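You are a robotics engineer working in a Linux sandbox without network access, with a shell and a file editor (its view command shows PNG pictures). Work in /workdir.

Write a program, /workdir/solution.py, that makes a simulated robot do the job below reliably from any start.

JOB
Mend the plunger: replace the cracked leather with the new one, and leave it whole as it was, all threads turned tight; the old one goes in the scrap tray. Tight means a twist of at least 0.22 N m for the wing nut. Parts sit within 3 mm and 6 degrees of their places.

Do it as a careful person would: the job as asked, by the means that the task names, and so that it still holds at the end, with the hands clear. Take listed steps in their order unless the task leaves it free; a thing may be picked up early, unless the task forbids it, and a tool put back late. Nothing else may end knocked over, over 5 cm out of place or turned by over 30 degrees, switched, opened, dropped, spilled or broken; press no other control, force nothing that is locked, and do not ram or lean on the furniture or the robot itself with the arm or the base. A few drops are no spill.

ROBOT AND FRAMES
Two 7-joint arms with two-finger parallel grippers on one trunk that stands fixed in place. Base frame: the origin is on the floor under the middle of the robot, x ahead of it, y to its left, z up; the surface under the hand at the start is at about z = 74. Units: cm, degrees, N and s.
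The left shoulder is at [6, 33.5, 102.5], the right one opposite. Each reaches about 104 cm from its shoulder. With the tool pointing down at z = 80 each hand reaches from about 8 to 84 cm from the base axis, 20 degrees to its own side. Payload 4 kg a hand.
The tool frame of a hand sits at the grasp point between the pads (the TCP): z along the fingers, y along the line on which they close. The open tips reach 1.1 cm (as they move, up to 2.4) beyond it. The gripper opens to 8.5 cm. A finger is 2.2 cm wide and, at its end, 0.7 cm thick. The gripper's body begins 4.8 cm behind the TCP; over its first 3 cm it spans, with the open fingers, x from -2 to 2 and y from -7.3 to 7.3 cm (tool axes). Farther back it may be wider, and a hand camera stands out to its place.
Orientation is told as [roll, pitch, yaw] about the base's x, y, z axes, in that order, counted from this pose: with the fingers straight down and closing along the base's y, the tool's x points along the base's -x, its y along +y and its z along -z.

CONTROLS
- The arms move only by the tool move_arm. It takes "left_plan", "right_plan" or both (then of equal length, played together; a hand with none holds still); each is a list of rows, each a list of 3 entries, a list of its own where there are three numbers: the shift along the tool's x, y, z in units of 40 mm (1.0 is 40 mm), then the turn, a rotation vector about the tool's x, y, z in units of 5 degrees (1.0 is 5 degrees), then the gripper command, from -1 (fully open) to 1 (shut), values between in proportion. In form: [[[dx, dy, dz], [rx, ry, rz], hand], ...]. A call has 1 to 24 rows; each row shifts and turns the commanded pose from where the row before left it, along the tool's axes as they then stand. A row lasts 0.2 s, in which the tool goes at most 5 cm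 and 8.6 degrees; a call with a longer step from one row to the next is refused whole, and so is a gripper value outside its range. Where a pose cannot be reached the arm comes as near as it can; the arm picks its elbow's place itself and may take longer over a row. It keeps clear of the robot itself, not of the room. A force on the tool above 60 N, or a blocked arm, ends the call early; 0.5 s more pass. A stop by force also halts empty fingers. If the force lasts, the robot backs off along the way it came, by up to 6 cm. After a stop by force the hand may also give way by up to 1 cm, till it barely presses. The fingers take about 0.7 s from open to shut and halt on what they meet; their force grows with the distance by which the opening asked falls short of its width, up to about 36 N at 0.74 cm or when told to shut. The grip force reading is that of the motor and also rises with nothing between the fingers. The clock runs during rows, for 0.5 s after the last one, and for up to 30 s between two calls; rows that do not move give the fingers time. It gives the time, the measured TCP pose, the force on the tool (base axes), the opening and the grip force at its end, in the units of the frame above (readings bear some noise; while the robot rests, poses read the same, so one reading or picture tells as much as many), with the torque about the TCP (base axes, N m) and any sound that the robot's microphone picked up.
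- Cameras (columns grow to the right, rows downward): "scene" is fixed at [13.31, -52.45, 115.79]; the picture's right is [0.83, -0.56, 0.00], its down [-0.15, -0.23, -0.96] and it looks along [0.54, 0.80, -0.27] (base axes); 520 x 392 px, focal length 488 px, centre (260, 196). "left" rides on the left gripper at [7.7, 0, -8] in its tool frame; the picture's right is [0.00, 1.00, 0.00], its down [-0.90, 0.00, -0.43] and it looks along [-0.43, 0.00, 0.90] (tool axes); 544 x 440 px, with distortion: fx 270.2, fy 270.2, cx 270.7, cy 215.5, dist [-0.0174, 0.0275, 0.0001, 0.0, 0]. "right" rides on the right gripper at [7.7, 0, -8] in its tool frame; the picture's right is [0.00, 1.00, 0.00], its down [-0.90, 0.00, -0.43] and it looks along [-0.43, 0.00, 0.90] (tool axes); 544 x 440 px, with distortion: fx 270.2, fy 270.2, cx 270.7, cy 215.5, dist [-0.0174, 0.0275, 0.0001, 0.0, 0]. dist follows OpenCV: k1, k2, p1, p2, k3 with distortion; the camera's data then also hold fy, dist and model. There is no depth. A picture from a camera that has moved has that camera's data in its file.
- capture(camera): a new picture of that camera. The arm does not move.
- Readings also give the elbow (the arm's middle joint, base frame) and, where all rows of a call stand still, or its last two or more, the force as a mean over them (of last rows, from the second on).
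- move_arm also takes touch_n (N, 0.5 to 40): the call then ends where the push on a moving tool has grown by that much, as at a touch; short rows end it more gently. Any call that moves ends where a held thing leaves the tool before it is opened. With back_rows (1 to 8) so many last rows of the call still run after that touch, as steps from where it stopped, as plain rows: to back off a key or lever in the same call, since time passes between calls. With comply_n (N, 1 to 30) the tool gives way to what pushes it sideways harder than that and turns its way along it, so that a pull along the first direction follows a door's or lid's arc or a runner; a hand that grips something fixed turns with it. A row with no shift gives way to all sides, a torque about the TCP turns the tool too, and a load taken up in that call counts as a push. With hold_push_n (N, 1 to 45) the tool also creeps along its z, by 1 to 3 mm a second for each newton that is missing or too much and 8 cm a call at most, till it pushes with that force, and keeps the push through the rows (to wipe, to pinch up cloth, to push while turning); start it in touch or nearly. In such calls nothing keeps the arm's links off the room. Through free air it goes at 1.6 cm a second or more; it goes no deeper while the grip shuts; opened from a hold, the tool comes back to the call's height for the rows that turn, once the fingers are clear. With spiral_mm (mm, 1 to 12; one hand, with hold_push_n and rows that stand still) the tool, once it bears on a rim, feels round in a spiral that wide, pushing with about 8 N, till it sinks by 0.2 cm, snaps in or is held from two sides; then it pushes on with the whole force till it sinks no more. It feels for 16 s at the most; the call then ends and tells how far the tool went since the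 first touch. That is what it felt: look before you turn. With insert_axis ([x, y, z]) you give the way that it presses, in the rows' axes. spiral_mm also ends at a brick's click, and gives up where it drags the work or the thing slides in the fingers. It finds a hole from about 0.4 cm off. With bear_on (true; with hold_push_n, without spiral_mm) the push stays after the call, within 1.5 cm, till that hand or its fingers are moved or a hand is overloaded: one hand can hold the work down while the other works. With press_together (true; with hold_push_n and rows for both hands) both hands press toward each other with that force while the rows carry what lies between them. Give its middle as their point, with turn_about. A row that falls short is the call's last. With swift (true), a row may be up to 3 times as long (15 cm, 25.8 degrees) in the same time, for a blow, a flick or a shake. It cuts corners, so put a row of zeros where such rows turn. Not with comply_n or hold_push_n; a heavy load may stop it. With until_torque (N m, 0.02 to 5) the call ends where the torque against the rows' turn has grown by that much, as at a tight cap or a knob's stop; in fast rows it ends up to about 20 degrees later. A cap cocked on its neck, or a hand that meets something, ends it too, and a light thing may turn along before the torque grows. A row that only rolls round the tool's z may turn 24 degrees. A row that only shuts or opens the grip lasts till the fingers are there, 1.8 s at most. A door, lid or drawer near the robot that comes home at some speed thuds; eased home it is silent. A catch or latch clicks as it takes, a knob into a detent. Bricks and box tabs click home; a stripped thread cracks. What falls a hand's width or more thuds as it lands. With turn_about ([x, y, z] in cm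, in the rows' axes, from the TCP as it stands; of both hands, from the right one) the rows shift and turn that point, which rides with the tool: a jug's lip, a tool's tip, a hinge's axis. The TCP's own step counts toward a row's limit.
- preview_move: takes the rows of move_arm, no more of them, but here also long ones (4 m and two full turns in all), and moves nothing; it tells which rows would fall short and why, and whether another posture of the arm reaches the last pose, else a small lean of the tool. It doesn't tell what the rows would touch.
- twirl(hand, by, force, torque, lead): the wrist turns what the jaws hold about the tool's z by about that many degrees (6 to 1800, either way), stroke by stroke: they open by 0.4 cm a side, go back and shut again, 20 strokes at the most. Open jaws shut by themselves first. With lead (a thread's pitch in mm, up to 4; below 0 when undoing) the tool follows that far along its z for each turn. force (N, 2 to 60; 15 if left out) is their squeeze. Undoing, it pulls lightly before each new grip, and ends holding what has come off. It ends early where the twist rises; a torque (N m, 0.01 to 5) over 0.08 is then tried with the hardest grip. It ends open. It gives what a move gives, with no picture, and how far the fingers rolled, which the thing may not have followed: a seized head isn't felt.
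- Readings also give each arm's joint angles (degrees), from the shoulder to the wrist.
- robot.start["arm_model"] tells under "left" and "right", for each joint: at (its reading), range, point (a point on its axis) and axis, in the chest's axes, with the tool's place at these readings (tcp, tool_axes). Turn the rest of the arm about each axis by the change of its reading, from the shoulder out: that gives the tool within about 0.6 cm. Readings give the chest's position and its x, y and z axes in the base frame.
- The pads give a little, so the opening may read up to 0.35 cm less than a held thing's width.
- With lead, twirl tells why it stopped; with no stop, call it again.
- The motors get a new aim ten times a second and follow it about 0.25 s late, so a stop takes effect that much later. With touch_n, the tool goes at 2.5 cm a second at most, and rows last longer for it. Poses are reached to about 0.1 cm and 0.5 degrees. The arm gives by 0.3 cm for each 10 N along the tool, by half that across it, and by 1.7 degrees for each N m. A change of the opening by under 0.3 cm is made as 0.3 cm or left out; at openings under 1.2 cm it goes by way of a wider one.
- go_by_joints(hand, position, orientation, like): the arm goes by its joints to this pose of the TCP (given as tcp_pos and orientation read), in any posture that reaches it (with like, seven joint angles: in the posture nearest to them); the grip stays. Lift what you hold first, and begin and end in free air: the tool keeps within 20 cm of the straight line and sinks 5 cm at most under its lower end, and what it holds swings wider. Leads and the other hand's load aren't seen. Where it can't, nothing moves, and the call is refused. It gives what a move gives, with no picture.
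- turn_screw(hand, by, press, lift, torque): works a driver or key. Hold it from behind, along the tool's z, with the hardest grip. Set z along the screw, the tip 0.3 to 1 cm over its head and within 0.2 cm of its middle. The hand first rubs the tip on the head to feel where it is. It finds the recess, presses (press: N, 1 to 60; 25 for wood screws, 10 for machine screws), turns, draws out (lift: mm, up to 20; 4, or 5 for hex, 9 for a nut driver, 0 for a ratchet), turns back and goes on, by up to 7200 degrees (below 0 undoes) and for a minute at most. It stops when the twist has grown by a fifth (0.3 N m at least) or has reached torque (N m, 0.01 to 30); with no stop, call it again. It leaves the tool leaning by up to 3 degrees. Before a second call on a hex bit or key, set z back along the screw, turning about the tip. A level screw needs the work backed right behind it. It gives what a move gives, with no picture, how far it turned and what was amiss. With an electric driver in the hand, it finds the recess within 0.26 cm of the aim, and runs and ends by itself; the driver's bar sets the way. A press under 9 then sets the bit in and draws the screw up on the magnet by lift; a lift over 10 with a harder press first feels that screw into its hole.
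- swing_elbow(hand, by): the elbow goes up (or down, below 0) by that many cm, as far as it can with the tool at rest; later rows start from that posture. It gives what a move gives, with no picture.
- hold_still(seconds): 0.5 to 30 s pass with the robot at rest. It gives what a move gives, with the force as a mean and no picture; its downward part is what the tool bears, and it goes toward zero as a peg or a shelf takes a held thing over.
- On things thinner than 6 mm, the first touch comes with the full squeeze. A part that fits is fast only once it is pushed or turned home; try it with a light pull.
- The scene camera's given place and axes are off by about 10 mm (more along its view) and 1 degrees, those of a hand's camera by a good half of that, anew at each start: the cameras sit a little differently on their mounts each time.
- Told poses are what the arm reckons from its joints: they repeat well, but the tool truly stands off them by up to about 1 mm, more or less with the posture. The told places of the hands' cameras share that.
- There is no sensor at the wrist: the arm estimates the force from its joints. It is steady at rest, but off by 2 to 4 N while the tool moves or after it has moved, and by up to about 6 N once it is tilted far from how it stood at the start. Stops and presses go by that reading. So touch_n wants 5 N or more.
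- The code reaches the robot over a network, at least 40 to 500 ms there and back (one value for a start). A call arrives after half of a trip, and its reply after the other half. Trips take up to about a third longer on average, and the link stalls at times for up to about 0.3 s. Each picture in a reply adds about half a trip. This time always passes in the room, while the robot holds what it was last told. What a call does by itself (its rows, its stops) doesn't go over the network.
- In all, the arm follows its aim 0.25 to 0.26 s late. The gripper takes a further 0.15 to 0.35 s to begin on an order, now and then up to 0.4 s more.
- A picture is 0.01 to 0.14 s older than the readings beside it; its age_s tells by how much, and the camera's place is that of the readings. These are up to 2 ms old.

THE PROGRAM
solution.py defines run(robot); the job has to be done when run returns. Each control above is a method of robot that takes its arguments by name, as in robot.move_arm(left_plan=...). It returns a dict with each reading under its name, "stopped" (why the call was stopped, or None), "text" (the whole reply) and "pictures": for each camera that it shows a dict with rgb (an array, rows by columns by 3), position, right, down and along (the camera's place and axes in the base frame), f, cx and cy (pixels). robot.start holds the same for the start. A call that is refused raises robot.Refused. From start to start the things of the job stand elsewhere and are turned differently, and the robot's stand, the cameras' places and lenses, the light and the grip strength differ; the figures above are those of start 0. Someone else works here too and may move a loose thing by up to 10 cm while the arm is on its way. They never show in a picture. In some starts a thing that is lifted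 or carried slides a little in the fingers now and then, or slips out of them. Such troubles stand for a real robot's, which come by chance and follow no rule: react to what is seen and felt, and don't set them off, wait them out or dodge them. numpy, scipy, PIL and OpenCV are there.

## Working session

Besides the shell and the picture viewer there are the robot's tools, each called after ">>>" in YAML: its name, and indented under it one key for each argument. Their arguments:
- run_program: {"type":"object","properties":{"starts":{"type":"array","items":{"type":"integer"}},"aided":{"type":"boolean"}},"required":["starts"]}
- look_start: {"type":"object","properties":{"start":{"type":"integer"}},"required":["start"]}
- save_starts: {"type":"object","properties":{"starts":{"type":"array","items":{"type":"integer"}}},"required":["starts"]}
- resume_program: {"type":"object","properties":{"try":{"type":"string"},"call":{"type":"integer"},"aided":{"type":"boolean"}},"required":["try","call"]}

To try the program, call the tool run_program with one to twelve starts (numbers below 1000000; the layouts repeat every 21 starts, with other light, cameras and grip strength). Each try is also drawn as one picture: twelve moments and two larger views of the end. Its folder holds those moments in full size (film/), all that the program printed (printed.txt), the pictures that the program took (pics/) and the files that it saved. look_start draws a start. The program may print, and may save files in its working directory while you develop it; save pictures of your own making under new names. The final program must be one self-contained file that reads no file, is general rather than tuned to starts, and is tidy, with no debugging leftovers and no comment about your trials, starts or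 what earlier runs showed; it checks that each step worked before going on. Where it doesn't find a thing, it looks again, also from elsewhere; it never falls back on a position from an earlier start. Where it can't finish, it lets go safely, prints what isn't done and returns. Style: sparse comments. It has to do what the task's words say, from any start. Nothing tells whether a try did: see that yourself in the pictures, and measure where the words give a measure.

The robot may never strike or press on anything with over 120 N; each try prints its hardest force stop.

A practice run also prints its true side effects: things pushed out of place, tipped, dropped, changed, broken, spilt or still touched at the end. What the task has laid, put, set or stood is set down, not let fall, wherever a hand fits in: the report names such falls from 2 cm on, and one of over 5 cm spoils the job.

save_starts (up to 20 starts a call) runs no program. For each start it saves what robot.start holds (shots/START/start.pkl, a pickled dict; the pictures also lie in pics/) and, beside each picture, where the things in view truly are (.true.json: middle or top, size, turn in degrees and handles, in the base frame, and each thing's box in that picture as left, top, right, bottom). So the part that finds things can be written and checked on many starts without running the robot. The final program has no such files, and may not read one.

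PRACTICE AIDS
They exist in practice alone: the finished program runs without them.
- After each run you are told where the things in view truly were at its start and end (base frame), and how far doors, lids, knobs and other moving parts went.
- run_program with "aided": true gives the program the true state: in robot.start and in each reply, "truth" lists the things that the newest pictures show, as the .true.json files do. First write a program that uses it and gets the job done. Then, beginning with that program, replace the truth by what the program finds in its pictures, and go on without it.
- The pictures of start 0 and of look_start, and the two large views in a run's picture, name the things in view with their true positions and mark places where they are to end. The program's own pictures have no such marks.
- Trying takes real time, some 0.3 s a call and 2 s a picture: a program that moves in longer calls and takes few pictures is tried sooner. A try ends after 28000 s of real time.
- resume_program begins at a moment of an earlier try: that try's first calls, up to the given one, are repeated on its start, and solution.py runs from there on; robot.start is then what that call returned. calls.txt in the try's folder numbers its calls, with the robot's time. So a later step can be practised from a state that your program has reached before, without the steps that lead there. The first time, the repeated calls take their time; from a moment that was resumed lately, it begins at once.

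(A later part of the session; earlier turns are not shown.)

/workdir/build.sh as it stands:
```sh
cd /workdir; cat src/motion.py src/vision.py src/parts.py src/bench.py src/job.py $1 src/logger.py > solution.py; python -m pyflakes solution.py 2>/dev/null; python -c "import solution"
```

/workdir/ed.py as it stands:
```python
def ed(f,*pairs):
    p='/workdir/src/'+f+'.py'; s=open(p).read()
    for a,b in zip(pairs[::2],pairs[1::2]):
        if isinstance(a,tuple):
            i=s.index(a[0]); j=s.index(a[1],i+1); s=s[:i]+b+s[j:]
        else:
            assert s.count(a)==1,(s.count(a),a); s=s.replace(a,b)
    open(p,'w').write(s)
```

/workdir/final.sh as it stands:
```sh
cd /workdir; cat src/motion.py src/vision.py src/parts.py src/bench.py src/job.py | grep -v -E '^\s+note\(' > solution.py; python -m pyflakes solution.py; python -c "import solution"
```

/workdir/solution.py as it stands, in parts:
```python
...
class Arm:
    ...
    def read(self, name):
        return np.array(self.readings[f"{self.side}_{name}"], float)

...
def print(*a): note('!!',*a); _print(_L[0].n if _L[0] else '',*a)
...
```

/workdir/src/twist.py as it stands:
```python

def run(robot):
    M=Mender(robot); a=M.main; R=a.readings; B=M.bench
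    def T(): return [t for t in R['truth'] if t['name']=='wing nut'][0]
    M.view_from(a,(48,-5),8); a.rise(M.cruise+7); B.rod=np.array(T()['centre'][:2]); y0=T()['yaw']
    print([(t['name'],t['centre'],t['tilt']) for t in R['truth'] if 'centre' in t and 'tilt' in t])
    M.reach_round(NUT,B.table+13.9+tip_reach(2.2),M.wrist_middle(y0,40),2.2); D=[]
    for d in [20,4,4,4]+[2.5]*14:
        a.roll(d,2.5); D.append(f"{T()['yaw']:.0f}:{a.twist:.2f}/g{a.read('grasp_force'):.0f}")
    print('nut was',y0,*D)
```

>>> resume_program:
  try: "047_start111"
  call: 417
  aided: true

```text
start 111: the program ran to its end; ended at 859 s after 25 calls; force stops 0; side effects: pl nut is still touched; picture: runs/048_start111/film.png
truly, at the start (base frame, cm): new leather middle [58.0, -5.0, 81.3], turned -90.0 degrees; plunger spacer middle [58.0, -5.0, 82.8], turned -90.0 degrees; new leather middle [56.3, 7.2, 74.8], turned -110.0 degrees; plunger follower middle [58.0, -5.0, 85.0], turned -90.0 degrees; nylon guide disc middle [58.0, -5.0, 86.6], turned -90.0 degrees; wing nut middle [58.0, -5.0, 88.2], turned -90.0 degrees; cracked leather middle [58.0, -5.0, 84.3], turned -90.0 degrees; scrap top [59.0, 22.0, 74.4], turned -90.0 degrees; scrap tray middle [59.0, 22.0, 75.2], turned -90.0 degrees
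truly, at the end (base frame, cm): new leather middle [58.0, -5.0, 81.3], turned -90.0 degrees; plunger spacer middle [58.0, -5.0, 82.8], turned -90.0 degrees; new leather middle [58.0, -5.0, 84.3], turned -110.0 degrees; plunger follower middle [58.0, -5.0, 85.0], turned -88.0 degrees; nylon guide disc middle [57.9, -5.0, 86.6], turned -80.0 degrees; wing nut middle [58.0, -5.0, 88.2], turned -117.0 degrees; cracked leather middle [58.9, 22.0, 75.2], turned -84.0 degrees; scrap top [59.0, 22.0, 74.4], turned -90.0 degrees; scrap tray middle [59.0, 22.0, 75.2], turned -90.0 degrees; plunger leaflet middle [89.5, -12.4, 87.3], turned -87.0 degrees
3 [('new leather', [58.0, -5.0, 81.3], 180), ('plunger spacer', [58.0, -5.0, 82.8], 0), ('new leather', [58.0, -5.0, 84.3], 0), ('plunger follower', [58.0, -5.0, 85.0], 0), ('nylon guide disc', [57.9, -5.0, 86.6], 0), ('wing nut', [58.0, -5.0, 88.2], 0), ('cracked leather', [58.9, 22.0, 75.2], 0), ('scrap tray', [59.0, 22.0, 75.2], 0), ('plunger leaflet', [89.5, -12.4, 87.3], 0)]
25 nut was -94.0 -94:0.03/g0 -94:0.27/g0 -94:0.06/g0 -94:-0.04/g0 -94:0.02/g0 -94:0.01/g0 -94:0.17/g2 -101:0.07/g0 -101:0.15/g0 -103:0.75/g22 -105:0.49/g12 -105:0.12/g0 -108:0.96/g26 -108:0.13/g2 -110:0.90/g16 -112:0.85/g16 -115:0.97/g16 -117:1.06/g16
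```

```bash
cd /workdir && cp final_v2.py solution.py && md5sum solution.py runs/047_start111/solution.py
```

```text
6f299b0eb53041ee22bf225b4dbc70bd  solution.py
6f299b0eb53041ee22bf225b4dbc70bd  runs/047_start111/solution.py
```

>>> run_program:
  starts: [112,113,114,115,116,117,118,119,120,5003,71234,904417]

```text
start 112: the program ran to its end; ended at 766 s after 391 calls; force stops 0; side effects: none; picture: runs/049_start112/film.png
truly, at the start (base frame, cm): new leather middle [58.0, -10.0, 81.3], turned -90.0 degrees; plunger spacer middle [58.0, -10.0, 82.8], turned -90.0 degrees; new leather middle [71.5, -9.9, 74.8], turned -33.0 degrees; plunger follower middle [58.0, -10.0, 85.0], turned -90.0 degrees; nylon guide disc middle [58.0, -10.0, 86.6], turned -90.0 degrees; wing nut middle [58.0, -10.0, 88.2], turned -90.0 degrees; cracked leather middle [58.0, -10.0, 84.3], turned -90.0 degrees; scrap top [59.0, 17.0, 74.4], turned -90.0 degrees; scrap tray middle [59.0, 17.0, 75.2], turned -90.0 degrees
truly, at the end (base frame, cm): new leather middle [58.1, -10.0, 81.3], turned -89.0 degrees; plunger spacer middle [58.1, -10.0, 82.8], turned -89.0 degrees; new leather middle [58.0, -10.0, 84.3], turned 16.0 degrees; plunger follower middle [58.0, -10.0, 85.0], turned -90.0 degrees; nylon guide disc middle [57.9, -10.0, 86.6], turned -94.0 degrees; wing nut middle [58.0, -10.0, 88.2], turned -99.0 degrees; cracked leather middle [59.0, 16.9, 75.2], turned -84.0 degrees; scrap top [59.0, 17.0, 74.4], turned -90.0 degrees; scrap tray middle [59.0, 17.0, 75.2], turned -90.0 degrees
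The plunger is mended and the cracked leather is in the scrap tray.

start 113: the program ran to its end; ended at 729 s after 402 calls; force stops 0; side effects: none; picture: runs/049_start113/film.png
truly, at the start (base frame, cm): new leather middle [68.0, -10.0, 81.3], turned -90.0 degrees; plunger spacer middle [68.0, -10.0, 82.8], turned -90.0 degrees; new leather middle [63.4, -22.3, 74.8], turned 84.0 degrees; plunger follower middle [68.0, -10.0, 85.0], turned -90.0 degrees; nylon guide disc middle [68.0, -10.0, 86.6], turned -90.0 degrees; wing nut middle [68.0, -10.0, 88.2], turned -90.0 degrees; cracked leather middle [68.0, -10.0, 84.3], turned -90.0 degrees; scrap top [69.0, 17.0, 74.4], turned -90.0 degrees
truly, at the end (base frame, cm): new leather middle [68.0, -10.0, 81.3], turned -90.0 degrees; plunger spacer middle [68.0, -10.0, 82.8], turned -90.0 degrees; new leather middle [68.0, -10.0, 84.3], turned 93.0 degrees; cracked leather middle [68.9, 17.0, 75.2], turned -75.0 degrees; scrap top [69.0, 17.0, 74.4], turned -90.0 degrees
The plunger is mended and the cracked leather is in the scrap tray.

start 114: the program ran to its end; ended at 905 s after 408 calls; force stops 0; side effects: none; picture: runs/049_start114/film.png
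truly, at the start (base frame, cm): new leather middle [63.0, 5.0, 81.3], turned -90.0 degrees; plunger spacer middle [63.0, 5.0, 82.8], turned -90.0 degrees; new leather middle [62.4, -10.8, 74.8], turned 99.0 degrees; plunger follower middle [63.0, 5.0, 85.0], turned -90.0 degrees; nylon guide disc middle [63.0, 5.0, 86.6], turned -90.0 degrees; wing nut middle [63.0, 5.0, 88.2], turned -90.0 degrees; cracked leather middle [63.0, 5.0, 84.3], turned -90.0 degrees; scrap top [64.0, 32.0, 74.4], turned -90.0 degrees
truly, at the end (base frame, cm): new leather middle [63.0, 5.0, 81.3], turned -90.0 degrees; plunger spacer middle [63.0, 5.0, 82.8], turned -90.0 degrees; new leather middle [63.0, 5.0, 84.3], turned 99.0 degrees; plunger follower middle [63.0, 5.1, 85.0], turned -81.0 degrees; nylon guide disc middle [62.9, 5.0, 86.6], turned -90.0 degrees; wing nut middle [63.0, 5.0, 88.2], turned -111.0 degrees; cracked leather middle [63.8, 32.2, 75.2], turned -74.0 degrees; scrap top [64.0, 32.0, 74.4], turned -90.0 degrees; scrap tray middle [64.0, 32.0, 75.2], turned -90.0 degrees
Setback: the follower slipped out of the fingers.
Setback: the follower slipped out of the fingers.
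The plunger is mended and the cracked leather is in the scrap tray.

start 115: the program ran to its end; ended at 778 s after 389 calls; force stops 0; side effects: none; picture: runs/049_start115/film.png
truly, at the start (base frame, cm): new leather middle [68.0, -5.0, 81.3], turned -90.0 degrees; plunger spacer middle [68.0, -5.0, 82.8], turned -90.0 degrees; new leather middle [65.3, -20.2, 74.8], turned 86.0 degrees; plunger follower middle [68.0, -5.0, 85.0], turned -90.0 degrees; nylon guide disc middle [68.0, -5.0, 86.6], turned -90.0 degrees; wing nut middle [68.0, -5.0, 88.2], turned -90.0 degrees; cracked leather middle [68.0, -5.0, 84.3], turned -90.0 degrees; scrap top [69.0, 22.0, 74.4], turned -90.0 degrees; scrap tray middle [69.0, 22.0, 75.2], turned -90.0 degrees
truly, at the end (base frame, cm): new leather middle [68.0, -5.0, 81.3], turned -91.0 degrees; plunger spacer middle [68.0, -5.0, 82.8], turned -91.0 degrees; new leather middle [68.0, -5.0, 84.3], turned 96.0 degrees; plunger follower middle [68.0, -5.1, 85.0], turned -90.0 degrees; nylon guide disc middle [68.0, -5.0, 86.6], turned -93.0 degrees; wing nut middle [68.0, -5.0, 88.2], turned -97.0 degrees; cracked leather middle [68.8, 21.9, 75.2], turned -80.0 degrees; scrap top [69.0, 22.0, 74.4], turned -90.0 degrees
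The plunger is mended and the cracked leather is in the scrap tray.

start 116: the program ran to its end; ended at 811 s after 406 calls; force stops 0; side effects: none; picture: runs/049_start116/film.png
truly, at the start (base frame, cm): new leather middle [58.0, -10.0, 81.3], turned -90.0 degrees; plunger spacer middle [58.0, -10.0, 82.8], turned -90.0 degrees; new leather middle [52.9, -23.2, 74.8], turned -51.0 degrees; plunger follower middle [58.0, -10.0, 85.0], turned -90.0 degrees; nylon guide disc middle [58.0, -10.0, 86.6], turned -90.0 degrees; wing nut middle [58.0, -10.0, 88.2], turned -90.0 degrees; cracked leather middle [58.0, -10.0, 84.3], turned -90.0 degrees; scrap top [59.0, 17.0, 74.4], turned -90.0 degrees; scrap tray middle [59.0, 17.0, 75.2], turned -90.0 degrees
truly, at the end (base frame, cm): new leather middle [58.0, -10.0, 81.3], turned -90.0 degrees; plunger spacer middle [58.1, -10.0, 82.8], turned -90.0 degrees; new leather middle [58.0, -10.0, 84.3], turned -41.0 degrees; plunger follower middle [58.0, -10.0, 85.0], turned -91.0 degrees; nylon guide disc middle [57.9, -9.9, 86.6], turned -90.0 degrees; wing nut middle [58.0, -10.0, 88.2], turned -111.0 degrees; cracked leather middle [59.0, 16.8, 75.2], turned -84.0 degrees; scrap top [59.0, 17.0, 74.4], turned -90.0 degrees; scrap tray middle [59.0, 17.0, 75.2], turned -90.0 degrees
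The plunger is mended and the cracked leather is in the scrap tray.

start 117: the program ran to its end; ended at 704 s after 394 calls; force stops 0; side effects: none; picture: runs/049_start117/film.png
truly, at the start (base frame, cm): new leather middle [58.0, -5.0, 81.3], turned -90.0 degrees; plunger spacer middle [58.0, -5.0, 82.8], turned -90.0 degrees; new leather middle [62.5, -15.2, 74.8], turned 151.0 degrees; plunger follower middle [58.0, -5.0, 85.0], turned -90.0 degrees; nylon guide disc middle [58.0, -5.0, 86.6], turned -90.0 degrees; wing nut middle [58.0, -5.0, 88.2], turned -90.0 degrees; cracked leather middle [58.0, -5.0, 84.3], turned -90.0 degrees; scrap top [59.0, 22.0, 74.4], turned -90.0 degrees
truly, at the end (base frame, cm): new leather middle [58.0, -5.0, 81.3], turned -90.0 degrees; plunger spacer middle [58.0, -5.0, 82.8], turned -90.0 degrees; new leather middle [58.0, -5.0, 84.3], turned 0.0 degrees; plunger follower middle [58.1, -5.0, 85.0], turned -90.0 degrees; nylon guide disc middle [57.9, -5.0, 86.6], turned -90.0 degrees; wing nut middle [58.0, -5.0, 88.2], turned -98.0 degrees; cracked leather middle [58.8, 22.0, 75.2], turned -80.0 degrees; scrap top [59.0, 22.0, 74.4], turned -90.0 degrees; scrap tray middle [59.0, 22.0, 75.2], turned -90.0 degrees
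The plunger is mended and the cracked leather is in the scrap tray.

start 118: the program ran to its end; ended at 722 s after 391 calls; force stops 0; side effects: none; picture: runs/049_start118/film.png
truly, at the start (base frame, cm): new leather middle [63.0, -5.0, 81.3], turned -90.0 degrees; plunger spacer middle [63.0, -5.0, 82.8], turned -90.0 degrees; new leather middle [56.3, -20.4, 74.8], turned -25.0 degrees; plunger follower middle [63.0, -5.0, 85.0], turned -90.0 degrees; nylon guide disc middle [63.0, -5.0, 86.6], turned -90.0 degrees; wing nut middle [63.0, -5.0, 88.2], turned -90.0 degrees; cracked leather middle [63.0, -5.0, 84.3], turned -90.0 degrees; scrap top [64.0, 22.0, 74.4], turned -90.0 degrees
truly, at the end (base frame, cm): new leather middle [63.0, -5.0, 81.3], turned -90.0 degrees; plunger spacer middle [63.0, -5.0, 82.8], turned -90.0 degrees; new leather middle [63.0, -5.0, 84.3], turned -15.0 degrees; plunger follower middle [63.0, -5.0, 85.0], turned -90.0 degrees; nylon guide disc middle [63.0, -5.0, 86.6], turned -91.0 degrees; wing nut middle [63.0, -5.0, 88.2], turned -111.0 degrees; cracked leather middle [63.9, 21.8, 75.2], turned -78.0 degrees; scrap top [64.0, 22.0, 74.4], turned -90.0 degrees; scrap tray middle [64.0, 22.0, 75.2], turned -90.0 degrees
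The plunger is mended and the cracked leather is in the scrap tray.

start 119: the program ran to its end; ended at 729 s after 387 calls; force stops 0; side effects: none; picture: runs/049_start119/film.png
truly, at the start (base frame, cm): new leather middle [68.0, -10.0, 81.3], turned -90.0 degrees; plunger spacer middle [68.0, -10.0, 82.8], turned -90.0 degrees; new leather middle [64.5, -28.0, 74.8], turned -24.0 degrees; plunger follower middle [68.0, -10.0, 85.0], turned -90.0 degrees; nylon guide disc middle [68.0, -10.0, 86.6], turned -90.0 degrees; wing nut middle [68.0, -10.0, 88.2], turned -90.0 degrees; cracked leather middle [68.0, -10.0, 84.3], turned -90.0 degrees; scrap top [69.0, 17.0, 74.4], turned -90.0 degrees
truly, at the end (base frame, cm): new leather middle [68.0, -10.0, 81.3], turned -90.0 degrees; plunger spacer middle [68.0, -10.0, 82.8], turned -90.0 degrees; new leather middle [68.0, -10.0, 84.3], turned -6.0 degrees; plunger follower middle [68.0, -10.0, 85.0], turned -90.0 degrees; nylon guide disc middle [68.0, -10.0, 86.6], turned -87.0 degrees; wing nut middle [68.0, -10.0, 88.2], turned -108.0 degrees; cracked leather middle [69.2, 16.6, 75.2], turned -79.0 degrees; scrap top [69.0, 17.0, 74.4], turned -90.0 degrees
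The plunger is mended and the cracked leather is in the scrap tray.

start 120: the program ran to its end; ended at 833 s after 387 calls; force stops 0; side effects: none; picture: runs/049_start120/film.png
truly, at the start (base frame, cm): new leather middle [58.0, -5.0, 81.3], turned -90.0 degrees; plunger spacer middle [58.0, -5.0, 82.8], turned -90.0 degrees; new leather middle [70.8, -9.4, 74.8], turned 4.0 degrees; plunger follower middle [58.0, -5.0, 85.0], turned -90.0 degrees; nylon guide disc middle [58.0, -5.0, 86.6], turned -90.0 degrees; wing nut middle [58.0, -5.0, 88.2], turned -90.0 degrees; cracked leather middle [58.0, -5.0, 84.3], turned -90.0 degrees; scrap top [59.0, 22.0, 74.4], turned -90.0 degrees
truly, at the end (base frame, cm): new leather middle [58.0, -5.0, 81.3], turned -90.0 degrees; plunger spacer middle [58.0, -5.0, 82.8], turned -90.0 degrees; new leather middle [58.0, -5.0, 84.3], turned 63.0 degrees; plunger follower middle [58.0, -5.1, 85.0], turned -90.0 degrees; nylon guide disc middle [58.0, -5.0, 86.6], turned -90.0 degrees; wing nut middle [58.0, -5.0, 88.2], turned -110.0 degrees; cracked leather middle [59.1, 21.9, 75.2], turned -80.0 degrees; scrap top [59.0, 22.0, 74.4], turned -90.0 degrees; scrap tray middle [59.0, 22.0, 75.2], turned -90.0 degrees
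The plunger is mended and the cracked leather is in the scrap tray.

start 5003: the program ran to its end; ended at 742 s after 400 calls; force stops 0; side effects: none; picture: runs/049_start5003/film.png
truly, at the start (base frame, cm): new leather middle [68.0, -10.0, 81.3], turned -90.0 degrees; plunger spacer middle [68.0, -10.0, 82.8], turned -90.0 degrees; new leather middle [70.6, -24.1, 74.8], turned 35.0 degrees; plunger follower middle [68.0, -10.0, 85.0], turned -90.0 degrees; nylon guide disc middle [68.0, -10.0, 86.6], turned -90.0 degrees; wing nut middle [68.0, -10.0, 88.2], turned -90.0 degrees; cracked leather middle [68.0, -10.0, 84.3], turned -90.0 degrees; scrap top [69.0, 17.0, 74.4], turned -90.0 degrees
truly, at the end (base frame, cm): new leather middle [68.0, -10.0, 81.3], turned -90.0 degrees; plunger spacer middle [68.0, -10.0, 82.8], turned -90.0 degrees; new leather middle [68.0, -10.0, 84.3], turned 43.0 degrees; plunger follower middle [68.1, -10.0, 85.0], turned -90.0 degrees; nylon guide disc middle [68.0, -10.0, 86.6], turned -88.0 degrees; wing nut middle [68.0, -10.0, 88.2], turned 150.0 degrees; cracked leather middle [68.8, 16.9, 75.2], turned -81.0 degrees; scrap top [69.0, 17.0, 74.4], turned -90.0 degrees
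The plunger is mended and the cracked leather is in the scrap tray.

start 71234: the program ran to its end; ended at 780 s after 381 calls; force stops 0; side effects: none; picture: runs/049_start71234/film.png
truly, at the start (base frame, cm): new leather middle [68.0, -10.0, 81.3], turned -90.0 degrees; plunger spacer middle [68.0, -10.0, 82.8], turned -90.0 degrees; new leather middle [63.4, -33.5, 74.8], turned -40.0 degrees; plunger follower middle [68.0, -10.0, 85.0], turned -90.0 degrees; nylon guide disc middle [68.0, -10.0, 86.6], turned -90.0 degrees; wing nut middle [68.0, -10.0, 88.2], turned -90.0 degrees; cracked leather middle [68.0, -10.0, 84.3], turned -90.0 degrees; scrap top [69.0, 17.0, 74.4], turned -90.0 degrees; scrap tray middle [69.0, 17.0, 75.2], turned -90.0 degrees
truly, at the end (base frame, cm): new leather middle [68.0, -10.0, 81.3], turned -90.0 degrees; plunger spacer middle [68.0, -9.9, 82.8], turned -92.0 degrees; new leather middle [68.1, -10.0, 84.3], turned -22.0 degrees; plunger follower middle [68.0, -10.0, 85.0], turned -90.0 degrees; nylon guide disc middle [68.1, -9.9, 86.6], turned -87.0 degrees; wing nut middle [68.0, -10.0, 88.2], turned -105.0 degrees; cracked leather middle [68.9, 17.0, 75.2], turned -82.0 degrees; scrap top [69.0, 17.0, 74.4], turned -90.0 degrees
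The plunger is mended and the cracked leather is in the scrap tray.

start 904417: the program ran to its end; ended at 732 s after 380 calls; force stops 0; side effects: none; picture: runs/049_start904417/film.png
truly, at the start (base frame, cm): new leather middle [68.0, -5.0, 81.3], turned -90.0 degrees; plunger spacer middle [68.0, -5.0, 82.8], turned -90.0 degrees; new leather middle [65.3, -20.2, 74.8], turned 86.0 degrees; plunger follower middle [68.0, -5.0, 85.0], turned -90.0 degrees; nylon guide disc middle [68.0, -5.0, 86.6], turned -90.0 degrees; wing nut middle [68.0, -5.0, 88.2], turned -90.0 degrees; cracked leather middle [68.0, -5.0, 84.3], turned -90.0 degrees; scrap top [69.0, 22.0, 74.4], turned -90.0 degrees
truly, at the end (base frame, cm): new leather middle [68.0, -5.0, 81.3], turned -91.0 degrees; plunger spacer middle [68.0, -5.0, 82.8], turned -91.0 degrees; new leather middle [67.9, -5.0, 84.3], turned 96.0 degrees; plunger follower middle [68.0, -5.1, 85.0], turned -90.0 degrees; nylon guide disc middle [68.0, -5.0, 86.6], turned -92.0 degrees; wing nut middle [68.0, -5.0, 88.2], turned -102.0 degrees; cracked leather middle [68.8, 21.8, 75.2], turned -78.0 degrees; scrap top [69.0, 22.0, 74.4], turned -90.0 degrees
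The plunger is mended and the cracked leather is in the scrap tray.
```

```bash
cd /workdir && tail -n 75 runs/049_start5003/calls.txt | tr '\n' ';'; echo; tail -n 1 runs/049_start113/calls.txt; ls runs/049_start5003/pics | tail -n 30 | tr '\n' ' '; sh build.sh src/twist.py
```

```text
326 602.3 s move_arm;327 602.4 s capture;328 606.7 s move_arm;329 608.6 s move_arm;330 612.5 s move_arm;331 613.7 s move_arm;332 613.8 s capture;333 617.9 s move_arm;334 618.9 s move_arm;335 620.3 s move_arm;336 621.7 s move_arm;337 622.9 s move_arm;338 623.0 s capture;339 623.4 s capture;340 624.8 s move_arm;341 628.0 s move_arm;342 629.0 s move_arm;343 630.8 s move_arm;344 631.8 s move_arm;345 633.2 s move_arm;346 636.0 s move_arm;347 637.2 s move_arm;348 638.2 s move_arm;349 639.6 s move_arm;350 639.7 s capture;351 645.4 s move_arm;352 646.4 s move_arm;353 647.4 s move_arm;354 649.2 s move_arm;355 650.2 s move_arm;356 651.6 s move_arm;357 657.0 s move_arm;358 662.4 s move_arm;359 663.6 s move_arm;360 664.5 s move_arm;361 666.2 s move_arm;362 666.3 s capture;363 672.0 s move_arm;364 673.0 s move_arm;365 674.0 s move_arm;366 675.8 s move_arm;367 676.8 s move_arm;368 678.2 s move_arm;369 683.6 s move_arm;370 689.5 s move_arm;371 690.5 s move_arm;372 691.4 s move_arm;373 693.0 s move_arm;374 693.3 s capture;375 699.1 s move_arm;376 700.1 s move_arm;377 703.9 s move_arm;378 704.0 s capture;379 705.8 s move_arm;380 705.9 s capture;381 712.8 s move_arm;382 712.9 s capture;383 714.8 s move_arm;384 716.6 s move_arm;385 717.6 s move_arm;386 718.6 s move_arm;387 719.6 s move_arm;388 720.6 s move_arm;389 722.3 s move_arm;390 724.2 s move_arm;391 727.0 s move_arm;392 727.1 s capture;393 728.5 s move_arm;394 730.1 s move_arm;395 733.9 s move_arm;396 735.1 s move_arm;397 736.9 s move_arm;398 737.9 s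 move_arm;399 738.0 s capture;400 742.4 s move_arm;
402 729.1 s move_arm
356_right.json 356_right.png 362_right.json 362_right.png 367_right.json 367_right.png 373_right.json 373_right.png 378_right.json 378_right.png 384_right.json 384_right.png 385_right.json 385_right.png 397_right.json 397_right.png 410_right.json 410_right.png 422_right.json 422_right.png 427_left.json 427_left.png 429_left.json 429_left.png 431_left.json 431_left.png 441_left.json 441_left.png 449_left.json 449_left.png 
```

>>> resume_program:
  try: "049_start5003"
  call: 400
  aided: true

```text
start 5003: the program ran to its end; ended at 773 s after 28 calls; force stops 0; side effects: pl nut is still touched; picture: runs/050_start5003/film.png
truly, at the start (base frame, cm): new leather middle [68.0, -10.0, 81.3], turned -90.0 degrees; plunger spacer middle [68.0, -10.0, 82.8], turned -90.0 degrees; new leather middle [70.6, -24.1, 74.8], turned 35.0 degrees; plunger follower middle [68.0, -10.0, 85.0], turned -90.0 degrees; nylon guide disc middle [68.0, -10.0, 86.6], turned -90.0 degrees; wing nut middle [68.0, -10.0, 88.2], turned -90.0 degrees; cracked leather middle [68.0, -10.0, 84.3], turned -90.0 degrees; scrap top [69.0, 17.0, 74.4], turned -90.0 degrees
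truly, at the end (base frame, cm): new leather middle [68.0, -10.0, 81.3], turned -90.0 degrees; plunger spacer middle [68.0, -10.0, 82.8], turned -90.0 degrees; new leather middle [68.0, -10.0, 84.3], turned 43.0 degrees; plunger follower middle [68.1, -10.0, 85.0], turned -90.0 degrees; nylon guide disc middle [68.0, -10.0, 86.6], turned -88.0 degrees; wing nut middle [68.0, -10.0, 88.2], turned 128.0 degrees; cracked leather middle [68.8, 16.9, 75.2], turned -81.0 degrees; scrap top [69.0, 17.0, 74.4], turned -90.0 degrees; plunger leaflet middle [88.7, -11.9, 87.3], turned -84.0 degrees; scrap tray middle [69.0, 17.0, 75.2], turned -90.0 degrees
3 [('new leather', [68.0, -10.0, 81.3], 180), ('plunger spacer', [68.0, -10.0, 82.8], 0), ('new leather', [68.0, -10.0, 84.3], 0), ('plunger follower', [68.1, -10.0, 85.0], 0), ('nylon guide disc', [68.0, -10.0, 86.6], 0), ('wing nut', [68.0, -10.0, 88.2], 0), ('cracked leather', [68.8, 16.9, 75.2], 0), ('scrap tray', [69.0, 17.0, 75.2], 0), ('plunger leaflet', [88.7, -11.9, 87.3], 0)]
28 nut was 150.0 150:0.23/g0 150:0.16/g0 150:0.11/g0 150:0.05/g0 150:0.06/g0 150:0.09/g0 150:0.10/g2 150:0.50/g17 148:0.74/g17 145:0.72/g16 143:0.79/g17 141:0.97/g17 139:0.99/g17 137:0.97/g18 135:1.05/g19 132:1.11/g19 130:1.20/g20 128:1.23/g20
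```

>>> resume_program:
  try: "049_start113"
  call: 402
  aided: true

```text
start 113: the program ran to its end; ended at 760 s after 26 calls; force stops 0; side effects: pl nut is still touched; picture: runs/051_start113/film.png
truly, at the start (base frame, cm): new leather middle [68.0, -10.0, 81.3], turned -90.0 degrees; plunger spacer middle [68.0, -10.0, 82.8], turned -90.0 degrees; new leather middle [63.4, -22.3, 74.8], turned 84.0 degrees; plunger follower middle [68.0, -10.0, 85.0], turned -90.0 degrees; nylon guide disc middle [68.0, -10.0, 86.6], turned -90.0 degrees; wing nut middle [68.0, -10.0, 88.2], turned -90.0 degrees; cracked leather middle [68.0, -10.0, 84.3], turned -90.0 degrees; scrap top [69.0, 17.0, 74.4], turned -90.0 degrees
truly, at the end (base frame, cm): new leather middle [68.0, -10.0, 81.3], turned -90.0 degrees; plunger spacer middle [68.0, -10.0, 82.8], turned -90.0 degrees; new leather middle [68.0, -10.0, 84.3], turned 93.0 degrees; plunger follower middle [68.1, -10.0, 85.0], turned -98.0 degrees; nylon guide disc middle [68.0, -10.0, 86.6], turned -86.0 degrees; wing nut middle [68.0, -10.0, 88.2], turned -130.0 degrees; cracked leather middle [68.9, 17.0, 75.2], turned -75.0 degrees; scrap top [69.0, 17.0, 74.4], turned -90.0 degrees; plunger leaflet middle [87.8, -23.5, 87.3], turned -104.0 degrees; scrap tray middle [69.0, 17.0, 75.2], turned -90.0 degrees
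3 [('new leather', [68.0, -10.0, 81.3], 180), ('plunger spacer', [68.0, -10.0, 82.8], 0), ('new leather', [68.0, -10.0, 84.3], 0), ('plunger follower', [68.1, -10.0, 85.0], 0), ('nylon guide disc', [68.0, -10.0, 86.6], 0), ('wing nut', [68.0, -10.0, 88.2], 0), ('cracked leather', [68.9, 17.0, 75.2], 0), ('scrap tray', [69.0, 17.0, 75.2], 0)]
26 nut was -108.0 -108:-0.08/g0 -108:-0.08/g0 -108:0.08/g0 -108:0.02/g0 -108:-0.04/g0 -108:-0.09/g0 -108:0.26/g13 -108:0.39/g18 -115:-0.01/g0 -115:0.14/g4 -115:0.51/g19 -117:0.80/g18 -119:0.83/g19 -121:0.95/g19 -124:1.02/g20 -125:1.26/g20 -128:1.05/g21 -130:1.29/g20
```

```bash
cd /workdir && python - <<'E'
from ed import ed
ed('parts','THREAD_START = 21','THREAD_START = 35')
E
sh final.sh 2>/dev/null; diff final_v2.py solution.py; awk 'length>120{print FNR": "length}' solution.py; grep -n -i -E "note\(|truth|open\(|pickle|debug|start [0-9]|trial|earlier" solution.py; cp solution.py final_v3.py
python - <<'E'
import ast,re
s=open('/workdir/solution.py').read(); t=ast.parse(s)
names={n.name for n in ast.walk(t) if isinstance(n,(ast.FunctionDef,ast.ClassDef))}|{n.id for n in ast.walk(t) if isinstance(n,ast.Name) and isinstance(n.ctx,ast.Store)}
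print('used once:',[n for n in names if len(re.findall(r'\b'+n+r'\b',s))<2])
E
```

```text
601c601
< THREAD_START = 21  # the wings' yaw as the nut goes on, counted from that of the tight nut
---
> THREAD_START = 35  # the wings' yaw as the nut goes on, counted from that of the tight nut
517:        def misses(trial):
518:            pos, axes = place(trial)
used once: ['run']
```

>>> run_program:
  starts: [210,211,212,213,214,215,216,217,218,219,220,221]

```text
start 210: the program ran to its end; ended at 723 s after 397 calls; force stops 0; side effects: none; picture: runs/052_start210/film.png
truly, at the start (base frame, cm): new leather middle [58.0, 5.0, 81.3], turned -90.0 degrees; plunger spacer middle [58.0, 5.0, 82.8], turned -90.0 degrees; new leather middle [57.3, -6.1, 74.8], turned -174.0 degrees; plunger follower middle [58.0, 5.0, 85.0], turned -90.0 degrees; nylon guide disc middle [58.0, 5.0, 86.6], turned -90.0 degrees; wing nut middle [58.0, 5.0, 88.2], turned -90.0 degrees; cracked leather middle [58.0, 5.0, 84.3], turned -90.0 degrees; scrap top [59.0, 32.0, 74.4], turned -90.0 degrees; scrap tray middle [59.0, 32.0, 75.2], turned -90.0 degrees
truly, at the end (base frame, cm): new leather middle [58.0, 5.0, 81.3], turned -90.0 degrees; plunger spacer middle [58.0, 5.0, 82.8], turned -90.0 degrees; new leather middle [58.1, 5.0, 84.3], turned -143.0 degrees; plunger follower middle [58.0, 5.0, 85.0], turned -91.0 degrees; nylon guide disc middle [58.1, 5.0, 86.6], turned -90.0 degrees; wing nut middle [58.0, 5.0, 88.2], turned -96.0 degrees; cracked leather middle [58.9, 31.9, 75.2], turned -70.0 degrees; scrap top [59.0, 32.0, 74.4], turned -90.0 degrees; scrap tray middle [59.0, 32.0, 75.2], turned -90.0 degrees
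The plunger is mended and the cracked leather is in the scrap tray.

start 211: the program ran to its end; ended at 872 s after 414 calls; force stops 0; side effects: none; picture: runs/052_start211/film.png
truly, at the start (base frame, cm): new leather middle [58.0, -10.0, 81.3], turned -90.0 degrees; plunger spacer middle [58.0, -10.0, 82.8], turned -90.0 degrees; new leather middle [62.3, -22.9, 74.8], turned 67.0 degrees; plunger follower middle [58.0, -10.0, 85.0], turned -90.0 degrees; nylon guide disc middle [58.0, -10.0, 86.6], turned -90.0 degrees; wing nut middle [58.0, -10.0, 88.2], turned -90.0 degrees; cracked leather middle [58.0, -10.0, 84.3], turned -90.0 degrees; scrap top [59.0, 17.0, 74.4], turned -90.0 degrees
truly, at the end (base frame, cm): new leather middle [58.0, -10.0, 81.3], turned -90.0 degrees; plunger spacer middle [58.0, -10.0, 82.8], turned -90.0 degrees; new leather middle [58.0, -10.0, 84.3], turned 77.0 degrees; plunger follower middle [58.0, -10.0, 85.0], turned -68.0 degrees; nylon guide disc middle [58.0, -10.0, 86.6], turned -94.0 degrees; wing nut middle [58.0, -10.0, 88.2], turned -78.0 degrees; cracked leather middle [58.8, 17.0, 75.2], turned -85.0 degrees; scrap top [59.0, 17.0, 74.4], turned -90.0 degrees; scrap tray middle [59.0, 17.0, 75.2], turned -90.0 degrees
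The plunger is mended and the cracked leather is in the scrap tray.

start 212: the program ran to its end; ended at 893 s after 441 calls; force stops 0; side effects: none; picture: runs/052_start212/film.png
truly, at the start (base frame, cm): new leather middle [68.0, -10.0, 81.3], turned -90.0 degrees; plunger spacer middle [68.0, -10.0, 82.8], turned -90.0 degrees; new leather middle [63.4, -33.5, 74.8], turned -40.0 degrees; plunger follower middle [68.0, -10.0, 85.0], turned -90.0 degrees; nylon guide disc middle [68.0, -10.0, 86.6], turned -90.0 degrees; wing nut middle [68.0, -10.0, 88.2], turned -90.0 degrees; cracked leather middle [68.0, -10.0, 84.3], turned -90.0 degrees; scrap top [69.0, 17.0, 74.4], turned -90.0 degrees
truly, at the end (base frame, cm): new leather middle [68.0, -10.0, 81.3], turned -90.0 degrees; plunger spacer middle [68.0, -10.0, 82.8], turned -90.0 degrees; new leather middle [68.0, -10.0, 84.3], turned -22.0 degrees; plunger follower middle [68.0, -10.0, 85.0], turned -89.0 degrees; nylon guide disc middle [68.0, -10.0, 86.6], turned -87.0 degrees; wing nut middle [68.0, -10.0, 88.2], turned -98.0 degrees; cracked leather middle [68.9, 17.1, 75.2], turned -81.0 degrees; scrap top [69.0, 17.0, 74.4], turned -90.0 degrees
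The plunger is mended and the cracked leather is in the scrap tray.

start 213: the program ran to its end; ended at 732 s after 397 calls; force stops 0; side effects: none; picture: runs/052_start213/film.png
truly, at the start (base frame, cm): new leather middle [58.0, -10.0, 81.3], turned -90.0 degrees; plunger spacer middle [58.0, -10.0, 82.8], turned -90.0 degrees; new leather middle [46.4, -10.3, 74.8], turned 176.0 degrees; plunger follower middle [58.0, -10.0, 85.0], turned -90.0 degrees; nylon guide disc middle [58.0, -10.0, 86.6], turned -90.0 degrees; wing nut middle [58.0, -10.0, 88.2], turned -90.0 degrees; cracked leather middle [58.0, -10.0, 84.3], turned -90.0 degrees; scrap top [59.0, 17.0, 74.4], turned -90.0 degrees
truly, at the end (base frame, cm): new leather middle [58.0, -10.0, 81.3], turned -90.0 degrees; plunger spacer middle [58.0, -10.0, 82.8], turned -91.0 degrees; new leather middle [58.0, -10.0, 84.3], turned 176.0 degrees; plunger follower middle [58.0, -10.0, 85.0], turned -90.0 degrees; nylon guide disc middle [57.9, -10.0, 86.6], turned -87.0 degrees; wing nut middle [58.0, -10.0, 88.2], turned -83.0 degrees; cracked leather middle [58.9, 17.1, 75.2], turned -86.0 degrees; scrap top [59.0, 17.0, 74.4], turned -90.0 degrees; scrap tray middle [59.0, 17.0, 75.2], turned -90.0 degrees
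The plunger is mended and the cracked leather is in the scrap tray.

start 214: the program ran to its end; ended at 777 s after 398 calls; force stops 0; side effects: none; picture: runs/052_start214/film.png
truly, at the start (base frame, cm): new leather middle [58.0, 5.0, 81.3], turned -90.0 degrees; plunger spacer middle [58.0, 5.0, 82.8], turned -90.0 degrees; new leather middle [60.7, -16.7, 74.8], turned -82.0 degrees; plunger follower middle [58.0, 5.0, 85.0], turned -90.0 degrees; nylon guide disc middle [58.0, 5.0, 86.6], turned -90.0 degrees; wing nut middle [58.0, 5.0, 88.2], turned -90.0 degrees; cracked leather middle [58.0, 5.0, 84.3], turned -90.0 degrees; scrap top [59.0, 32.0, 74.4], turned -90.0 degrees; scrap tray middle [59.0, 32.0, 75.2], turned -90.0 degrees
truly, at the end (base frame, cm): new leather middle [58.0, 5.0, 81.3], turned -90.0 degrees; plunger spacer middle [58.0, 5.0, 82.8], turned -90.0 degrees; new leather middle [58.0, 5.0, 84.3], turned -83.0 degrees; plunger follower middle [58.0, 5.0, 85.0], turned -89.0 degrees; nylon guide disc middle [58.0, 5.0, 86.6], turned -90.0 degrees; wing nut middle [58.0, 5.0, 88.2], turned -96.0 degrees; cracked leather middle [58.9, 32.0, 75.2], turned -70.0 degrees; scrap top [59.0, 32.0, 74.4], turned -90.0 degrees; scrap tray middle [59.0, 32.0, 75.2], turned -90.0 degrees
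The plunger is mended and the cracked leather is in the scrap tray.

start 215: the program ran to its end; ended at 791 s after 409 calls; force stops 0; side effects: none; picture: runs/052_start215/film.png
truly, at the start (base frame, cm): new leather middle [68.0, -10.0, 81.3], turned -90.0 degrees; plunger spacer middle [68.0, -10.0, 82.8], turned -90.0 degrees; new leather middle [70.6, -24.0, 74.8], turned 35.0 degrees; plunger follower middle [68.0, -10.0, 85.0], turned -90.0 degrees; nylon guide disc middle [68.0, -10.0, 86.6], turned -90.0 degrees; wing nut middle [68.0, -10.0, 88.2], turned -90.0 degrees; cracked leather middle [68.0, -10.0, 84.3], turned -90.0 degrees; scrap top [69.0, 17.0, 74.4], turned -90.0 degrees; scrap tray middle [69.0, 17.0, 75.2], turned -90.0 degrees
truly, at the end (base frame, cm): new leather middle [68.0, -10.0, 81.3], turned -90.0 degrees; plunger spacer middle [68.0, -10.0, 82.8], turned -90.0 degrees; new leather middle [68.0, -10.0, 84.3], turned 43.0 degrees; plunger follower middle [68.0, -10.0, 85.0], turned -85.0 degrees; nylon guide disc middle [68.0, -10.0, 86.6], turned -84.0 degrees; wing nut middle [68.0, -10.0, 88.2], turned -91.0 degrees; cracked leather middle [68.8, 17.0, 75.2], turned -80.0 degrees; scrap top [69.0, 17.0, 74.4], turned -90.0 degrees
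The plunger is mended and the cracked leather is in the scrap tray.

start 216: the program ran to its end; ended at 719 s after 395 calls; force stops 0; side effects: none; picture: runs/052_start216/film.png
truly, at the start (base frame, cm): new leather middle [58.0, -5.0, 81.3], turned -90.0 degrees; plunger spacer middle [58.0, -5.0, 82.8], turned -90.0 degrees; new leather middle [56.3, 7.1, 74.8], turned -110.0 degrees; plunger follower middle [58.0, -5.0, 85.0], turned -90.0 degrees; nylon guide disc middle [58.0, -5.0, 86.6], turned -90.0 degrees; wing nut middle [58.0, -5.0, 88.2], turned -90.0 degrees; cracked leather middle [58.0, -5.0, 84.3], turned -90.0 degrees; scrap top [59.0, 22.0, 74.4], turned -90.0 degrees; scrap tray middle [59.0, 22.0, 75.2], turned -90.0 degrees
truly, at the end (base frame, cm): new leather middle [58.0, -5.0, 81.3], turned -90.0 degrees; plunger spacer middle [58.0, -5.0, 82.8], turned -90.0 degrees; new leather middle [58.0, -5.0, 84.3], turned -111.0 degrees; plunger follower middle [58.0, -5.1, 85.0], turned -89.0 degrees; nylon guide disc middle [57.9, -5.0, 86.6], turned -83.0 degrees; wing nut middle [58.0, -5.0, 88.2], turned -97.0 degrees; cracked leather middle [59.0, 21.5, 75.2], turned -86.0 degrees; scrap top [59.0, 22.0, 74.4], turned -90.0 degrees; scrap tray middle [59.0, 22.0, 75.2], turned -90.0 degrees
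The plunger is mended and the cracked leather is in the scrap tray.

start 217: the program ran to its end; ended at 839 s after 429 calls; force stops 0; side effects: none; picture: runs/052_start217/film.png
truly, at the start (base frame, cm): new leather middle [58.0, -10.0, 81.3], turned -90.0 degrees; plunger spacer middle [58.0, -10.0, 82.8], turned -90.0 degrees; new leather middle [71.5, -9.9, 74.8], turned -33.0 degrees; plunger follower middle [58.0, -10.0, 85.0], turned -90.0 degrees; nylon guide disc middle [58.0, -10.0, 86.6], turned -90.0 degrees; wing nut middle [58.0, -10.0, 88.2], turned -90.0 degrees; cracked leather middle [58.0, -10.0, 84.3], turned -90.0 degrees; scrap top [59.0, 17.0, 74.4], turned -90.0 degrees
truly, at the end (base frame, cm): new leather middle [58.0, -10.0, 81.3], turned -90.0 degrees; plunger spacer middle [58.0, -10.0, 82.8], turned -90.0 degrees; new leather middle [58.0, -10.0, 84.3], turned 17.0 degrees; plunger follower middle [58.0, -10.0, 85.0], turned -90.0 degrees; nylon guide disc middle [57.9, -9.9, 86.6], turned -99.0 degrees; wing nut middle [58.0, -10.0, 88.2], turned -91.0 degrees; cracked leather middle [59.4, 17.5, 75.2], turned -71.0 degrees; scrap top [59.0, 16.8, 74.4], turned -90.0 degrees; scrap tray middle [59.0, 16.8, 75.2], turned -90.0 degrees
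Setback: the new leather has slid in the fingers.
The plunger is mended and the cracked leather is in the scrap tray.

start 218: the program ran to its end; ended at 794 s after 408 calls; force stops 0; side effects: none; picture: runs/052_start218/film.png
truly, at the start (base frame, cm): new leather middle [68.0, -10.0, 81.3], turned -90.0 degrees; plunger spacer middle [68.0, -10.0, 82.8], turned -90.0 degrees; new leather middle [63.4, -22.3, 74.8], turned 84.0 degrees; plunger follower middle [68.0, -10.0, 85.0], turned -90.0 degrees; nylon guide disc middle [68.0, -10.0, 86.6], turned -90.0 degrees; wing nut middle [68.0, -10.0, 88.2], turned -90.0 degrees; cracked leather middle [68.0, -10.0, 84.3], turned -90.0 degrees; scrap top [69.0, 17.0, 74.4], turned -90.0 degrees; scrap tray middle [69.0, 17.0, 75.2], turned -90.0 degrees
truly, at the end (base frame, cm): new leather middle [68.0, -10.0, 81.3], turned -90.0 degrees; plunger spacer middle [68.0, -10.0, 82.8], turned -90.0 degrees; new leather middle [68.0, -10.0, 84.3], turned 93.0 degrees; plunger follower middle [68.0, -10.0, 85.0], turned -95.0 degrees; nylon guide disc middle [68.0, -10.0, 86.6], turned -90.0 degrees; wing nut middle [68.0, -10.0, 88.2], turned -99.0 degrees; cracked leather middle [68.8, 17.0, 75.2], turned -81.0 degrees; scrap top [69.0, 17.0, 74.4], turned -90.0 degrees
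The plunger is mended and the cracked leather is in the scrap tray.

start 219: the program ran to its end; ended at 784 s after 401 calls; force stops 0; side effects: none; picture: runs/052_start219/film.png
truly, at the start (base frame, cm): new leather middle [63.0, 5.0, 81.3], turned -90.0 degrees; plunger spacer middle [63.0, 5.0, 82.8], turned -90.0 degrees; new leather middle [62.4, -10.8, 74.8], turned 99.0 degrees; plunger follower middle [63.0, 5.0, 85.0], turned -90.0 degrees; nylon guide disc middle [63.0, 5.0, 86.6], turned -90.0 degrees; wing nut middle [63.0, 5.0, 88.2], turned -90.0 degrees; cracked leather middle [63.0, 5.0, 84.3], turned -90.0 degrees; scrap top [64.0, 32.0, 74.4], turned -90.0 degrees
truly, at the end (base frame, cm): new leather middle [63.0, 5.0, 81.3], turned -90.0 degrees; plunger spacer middle [63.0, 5.0, 82.8], turned -90.0 degrees; new leather middle [63.0, 5.0, 84.3], turned 98.0 degrees; plunger follower middle [63.1, 5.0, 85.0], turned -90.0 degrees; nylon guide disc middle [62.9, 5.0, 86.6], turned -90.0 degrees; wing nut middle [63.0, 5.0, 88.2], turned -107.0 degrees; cracked leather middle [63.9, 31.9, 75.2], turned -70.0 degrees; scrap top [64.0, 32.0, 74.4], turned -90.0 degrees; scrap tray middle [64.0, 32.0, 75.2], turned -90.0 degrees
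The plunger is mended and the cracked leather is in the scrap tray.

start 220: the program ran to its end; ended at 774 s after 396 calls; force stops 0; side effects: none; picture: runs/052_start220/film.png
truly, at the start (base frame, cm): new leather middle [68.0, -5.0, 81.3], turned -90.0 degrees; plunger spacer middle [68.0, -5.0, 82.8], turned -90.0 degrees; new leather middle [65.3, -20.2, 74.8], turned 86.0 degrees; plunger follower middle [68.0, -5.0, 85.0], turned -90.0 degrees; nylon guide disc middle [68.0, -5.0, 86.6], turned -90.0 degrees; wing nut middle [68.0, -5.0, 88.2], turned -90.0 degrees; cracked leather middle [68.0, -5.0, 84.3], turned -90.0 degrees; scrap top [69.0, 22.0, 74.4], turned -90.0 degrees; scrap tray middle [69.0, 22.0, 75.2], turned -90.0 degrees
truly, at the end (base frame, cm): new leather middle [68.0, -5.0, 81.3], turned -90.0 degrees; plunger spacer middle [68.0, -5.0, 82.8], turned -90.0 degrees; new leather middle [68.1, -5.0, 84.3], turned 96.0 degrees; plunger follower middle [68.0, -5.0, 85.0], turned -84.0 degrees; nylon guide disc middle [68.0, -5.0, 86.6], turned -92.0 degrees; wing nut middle [68.0, -5.0, 88.2], turned -94.0 degrees; cracked leather middle [68.8, 22.0, 75.2], turned -80.0 degrees; scrap top [69.0, 22.0, 74.4], turned -90.0 degrees
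The plunger is mended and the cracked leather is in the scrap tray.

start 221: the program ran to its end; ended at 737 s after 413 calls; force stops 0; side effects: none; picture: runs/052_start221/film.png
truly, at the start (base frame, cm): new leather middle [58.0, -10.0, 81.3], turned -90.0 degrees; plunger spacer middle [58.0, -10.0, 82.8], turned -90.0 degrees; new leather middle [52.9, -23.2, 74.8], turned -51.0 degrees; plunger follower middle [58.0, -10.0, 85.0], turned -90.0 degrees; nylon guide disc middle [58.0, -10.0, 86.6], turned -90.0 degrees; wing nut middle [58.0, -10.0, 88.2], turned -90.0 degrees; cracked leather middle [58.0, -10.0, 84.3], turned -90.0 degrees; scrap top [59.0, 17.0, 74.4], turned -90.0 degrees; scrap tray middle [59.0, 17.0, 75.2], turned -90.0 degrees
truly, at the end (base frame, cm): new leather middle [58.0, -10.0, 81.3], turned -90.0 degrees; plunger spacer middle [58.0, -10.0, 82.8], turned -89.0 degrees; new leather middle [58.1, -10.0, 84.3], turned -41.0 degrees; plunger follower middle [58.0, -10.0, 85.0], turned -82.0 degrees; nylon guide disc middle [57.9, -10.0, 86.6], turned -91.0 degrees; wing nut middle [58.0, -10.0, 88.2], turned -85.0 degrees; cracked leather middle [58.7, 16.9, 75.2], turned -85.0 degrees; scrap top [59.0, 17.0, 74.4], turned -90.0 degrees; scrap tray middle [59.0, 17.0, 75.2], turned -90.0 degrees
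Setback: the follower slipped out of the fingers.
Setback: the follower slipped out of the fingers.
The plunger is mended and the cracked leather is in the scrap tray.
```

```bash
cd /workdir && md5sum solution.py final_v3.py runs/052_start211/solution.py && tail -n 1 runs/052_start211/calls.txt && tail -n 45 runs/052_start217/calls.txt | tr '\n' ';' && echo && ls runs/052_start217/pics | grep png | tail -n 12 | tr '\n' ' ' && sh build.sh src/twist.py
```

```text
05aeac51b57917b6762c6267305b6b65  solution.py
05aeac51b57917b6762c6267305b6b65  final_v3.py
05aeac51b57917b6762c6267305b6b65  runs/052_start211/solution.py
414 871.4 s move_arm
385 750.0 s move_arm;386 751.1 s move_arm;387 752.6 s move_arm;388 758.1 s move_arm;389 763.6 s move_arm;390 764.5 s move_arm;391 765.8 s move_arm;392 767.0 s move_arm;393 768.7 s move_arm;394 768.9 s capture;395 774.8 s move_arm;396 775.8 s move_arm;397 777.0 s move_arm;398 778.8 s move_arm;399 780.0 s move_arm;400 781.5 s move_arm;401 785.8 s move_arm;402 787.2 s move_arm;403 788.6 s move_arm;404 789.8 s move_arm;405 791.3 s move_arm;406 791.5 s capture;407 795.2 s move_arm;408 799.5 s move_arm;409 799.6 s capture;410 801.7 s move_arm;411 801.9 s capture;412 808.9 s move_arm;413 809.0 s capture;414 811.1 s move_arm;415 813.0 s move_arm;416 814.1 s move_arm;417 815.2 s move_arm;418 817.4 s move_arm;419 819.3 s move_arm;420 822.7 s move_arm;421 823.0 s capture;422 824.6 s move_arm;423 826.3 s move_arm;424 830.2 s move_arm;425 831.9 s move_arm;426 833.8 s move_arm;427 834.9 s move_arm;428 835.1 s capture;429 839.2 s move_arm;
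402_right.png 407_right.png 414_right.png 415_right.png 430_right.png 445_right.png 458_right.png 461_left.png 463_left.png 465_left.png 473_left.png 481_left.png 
```

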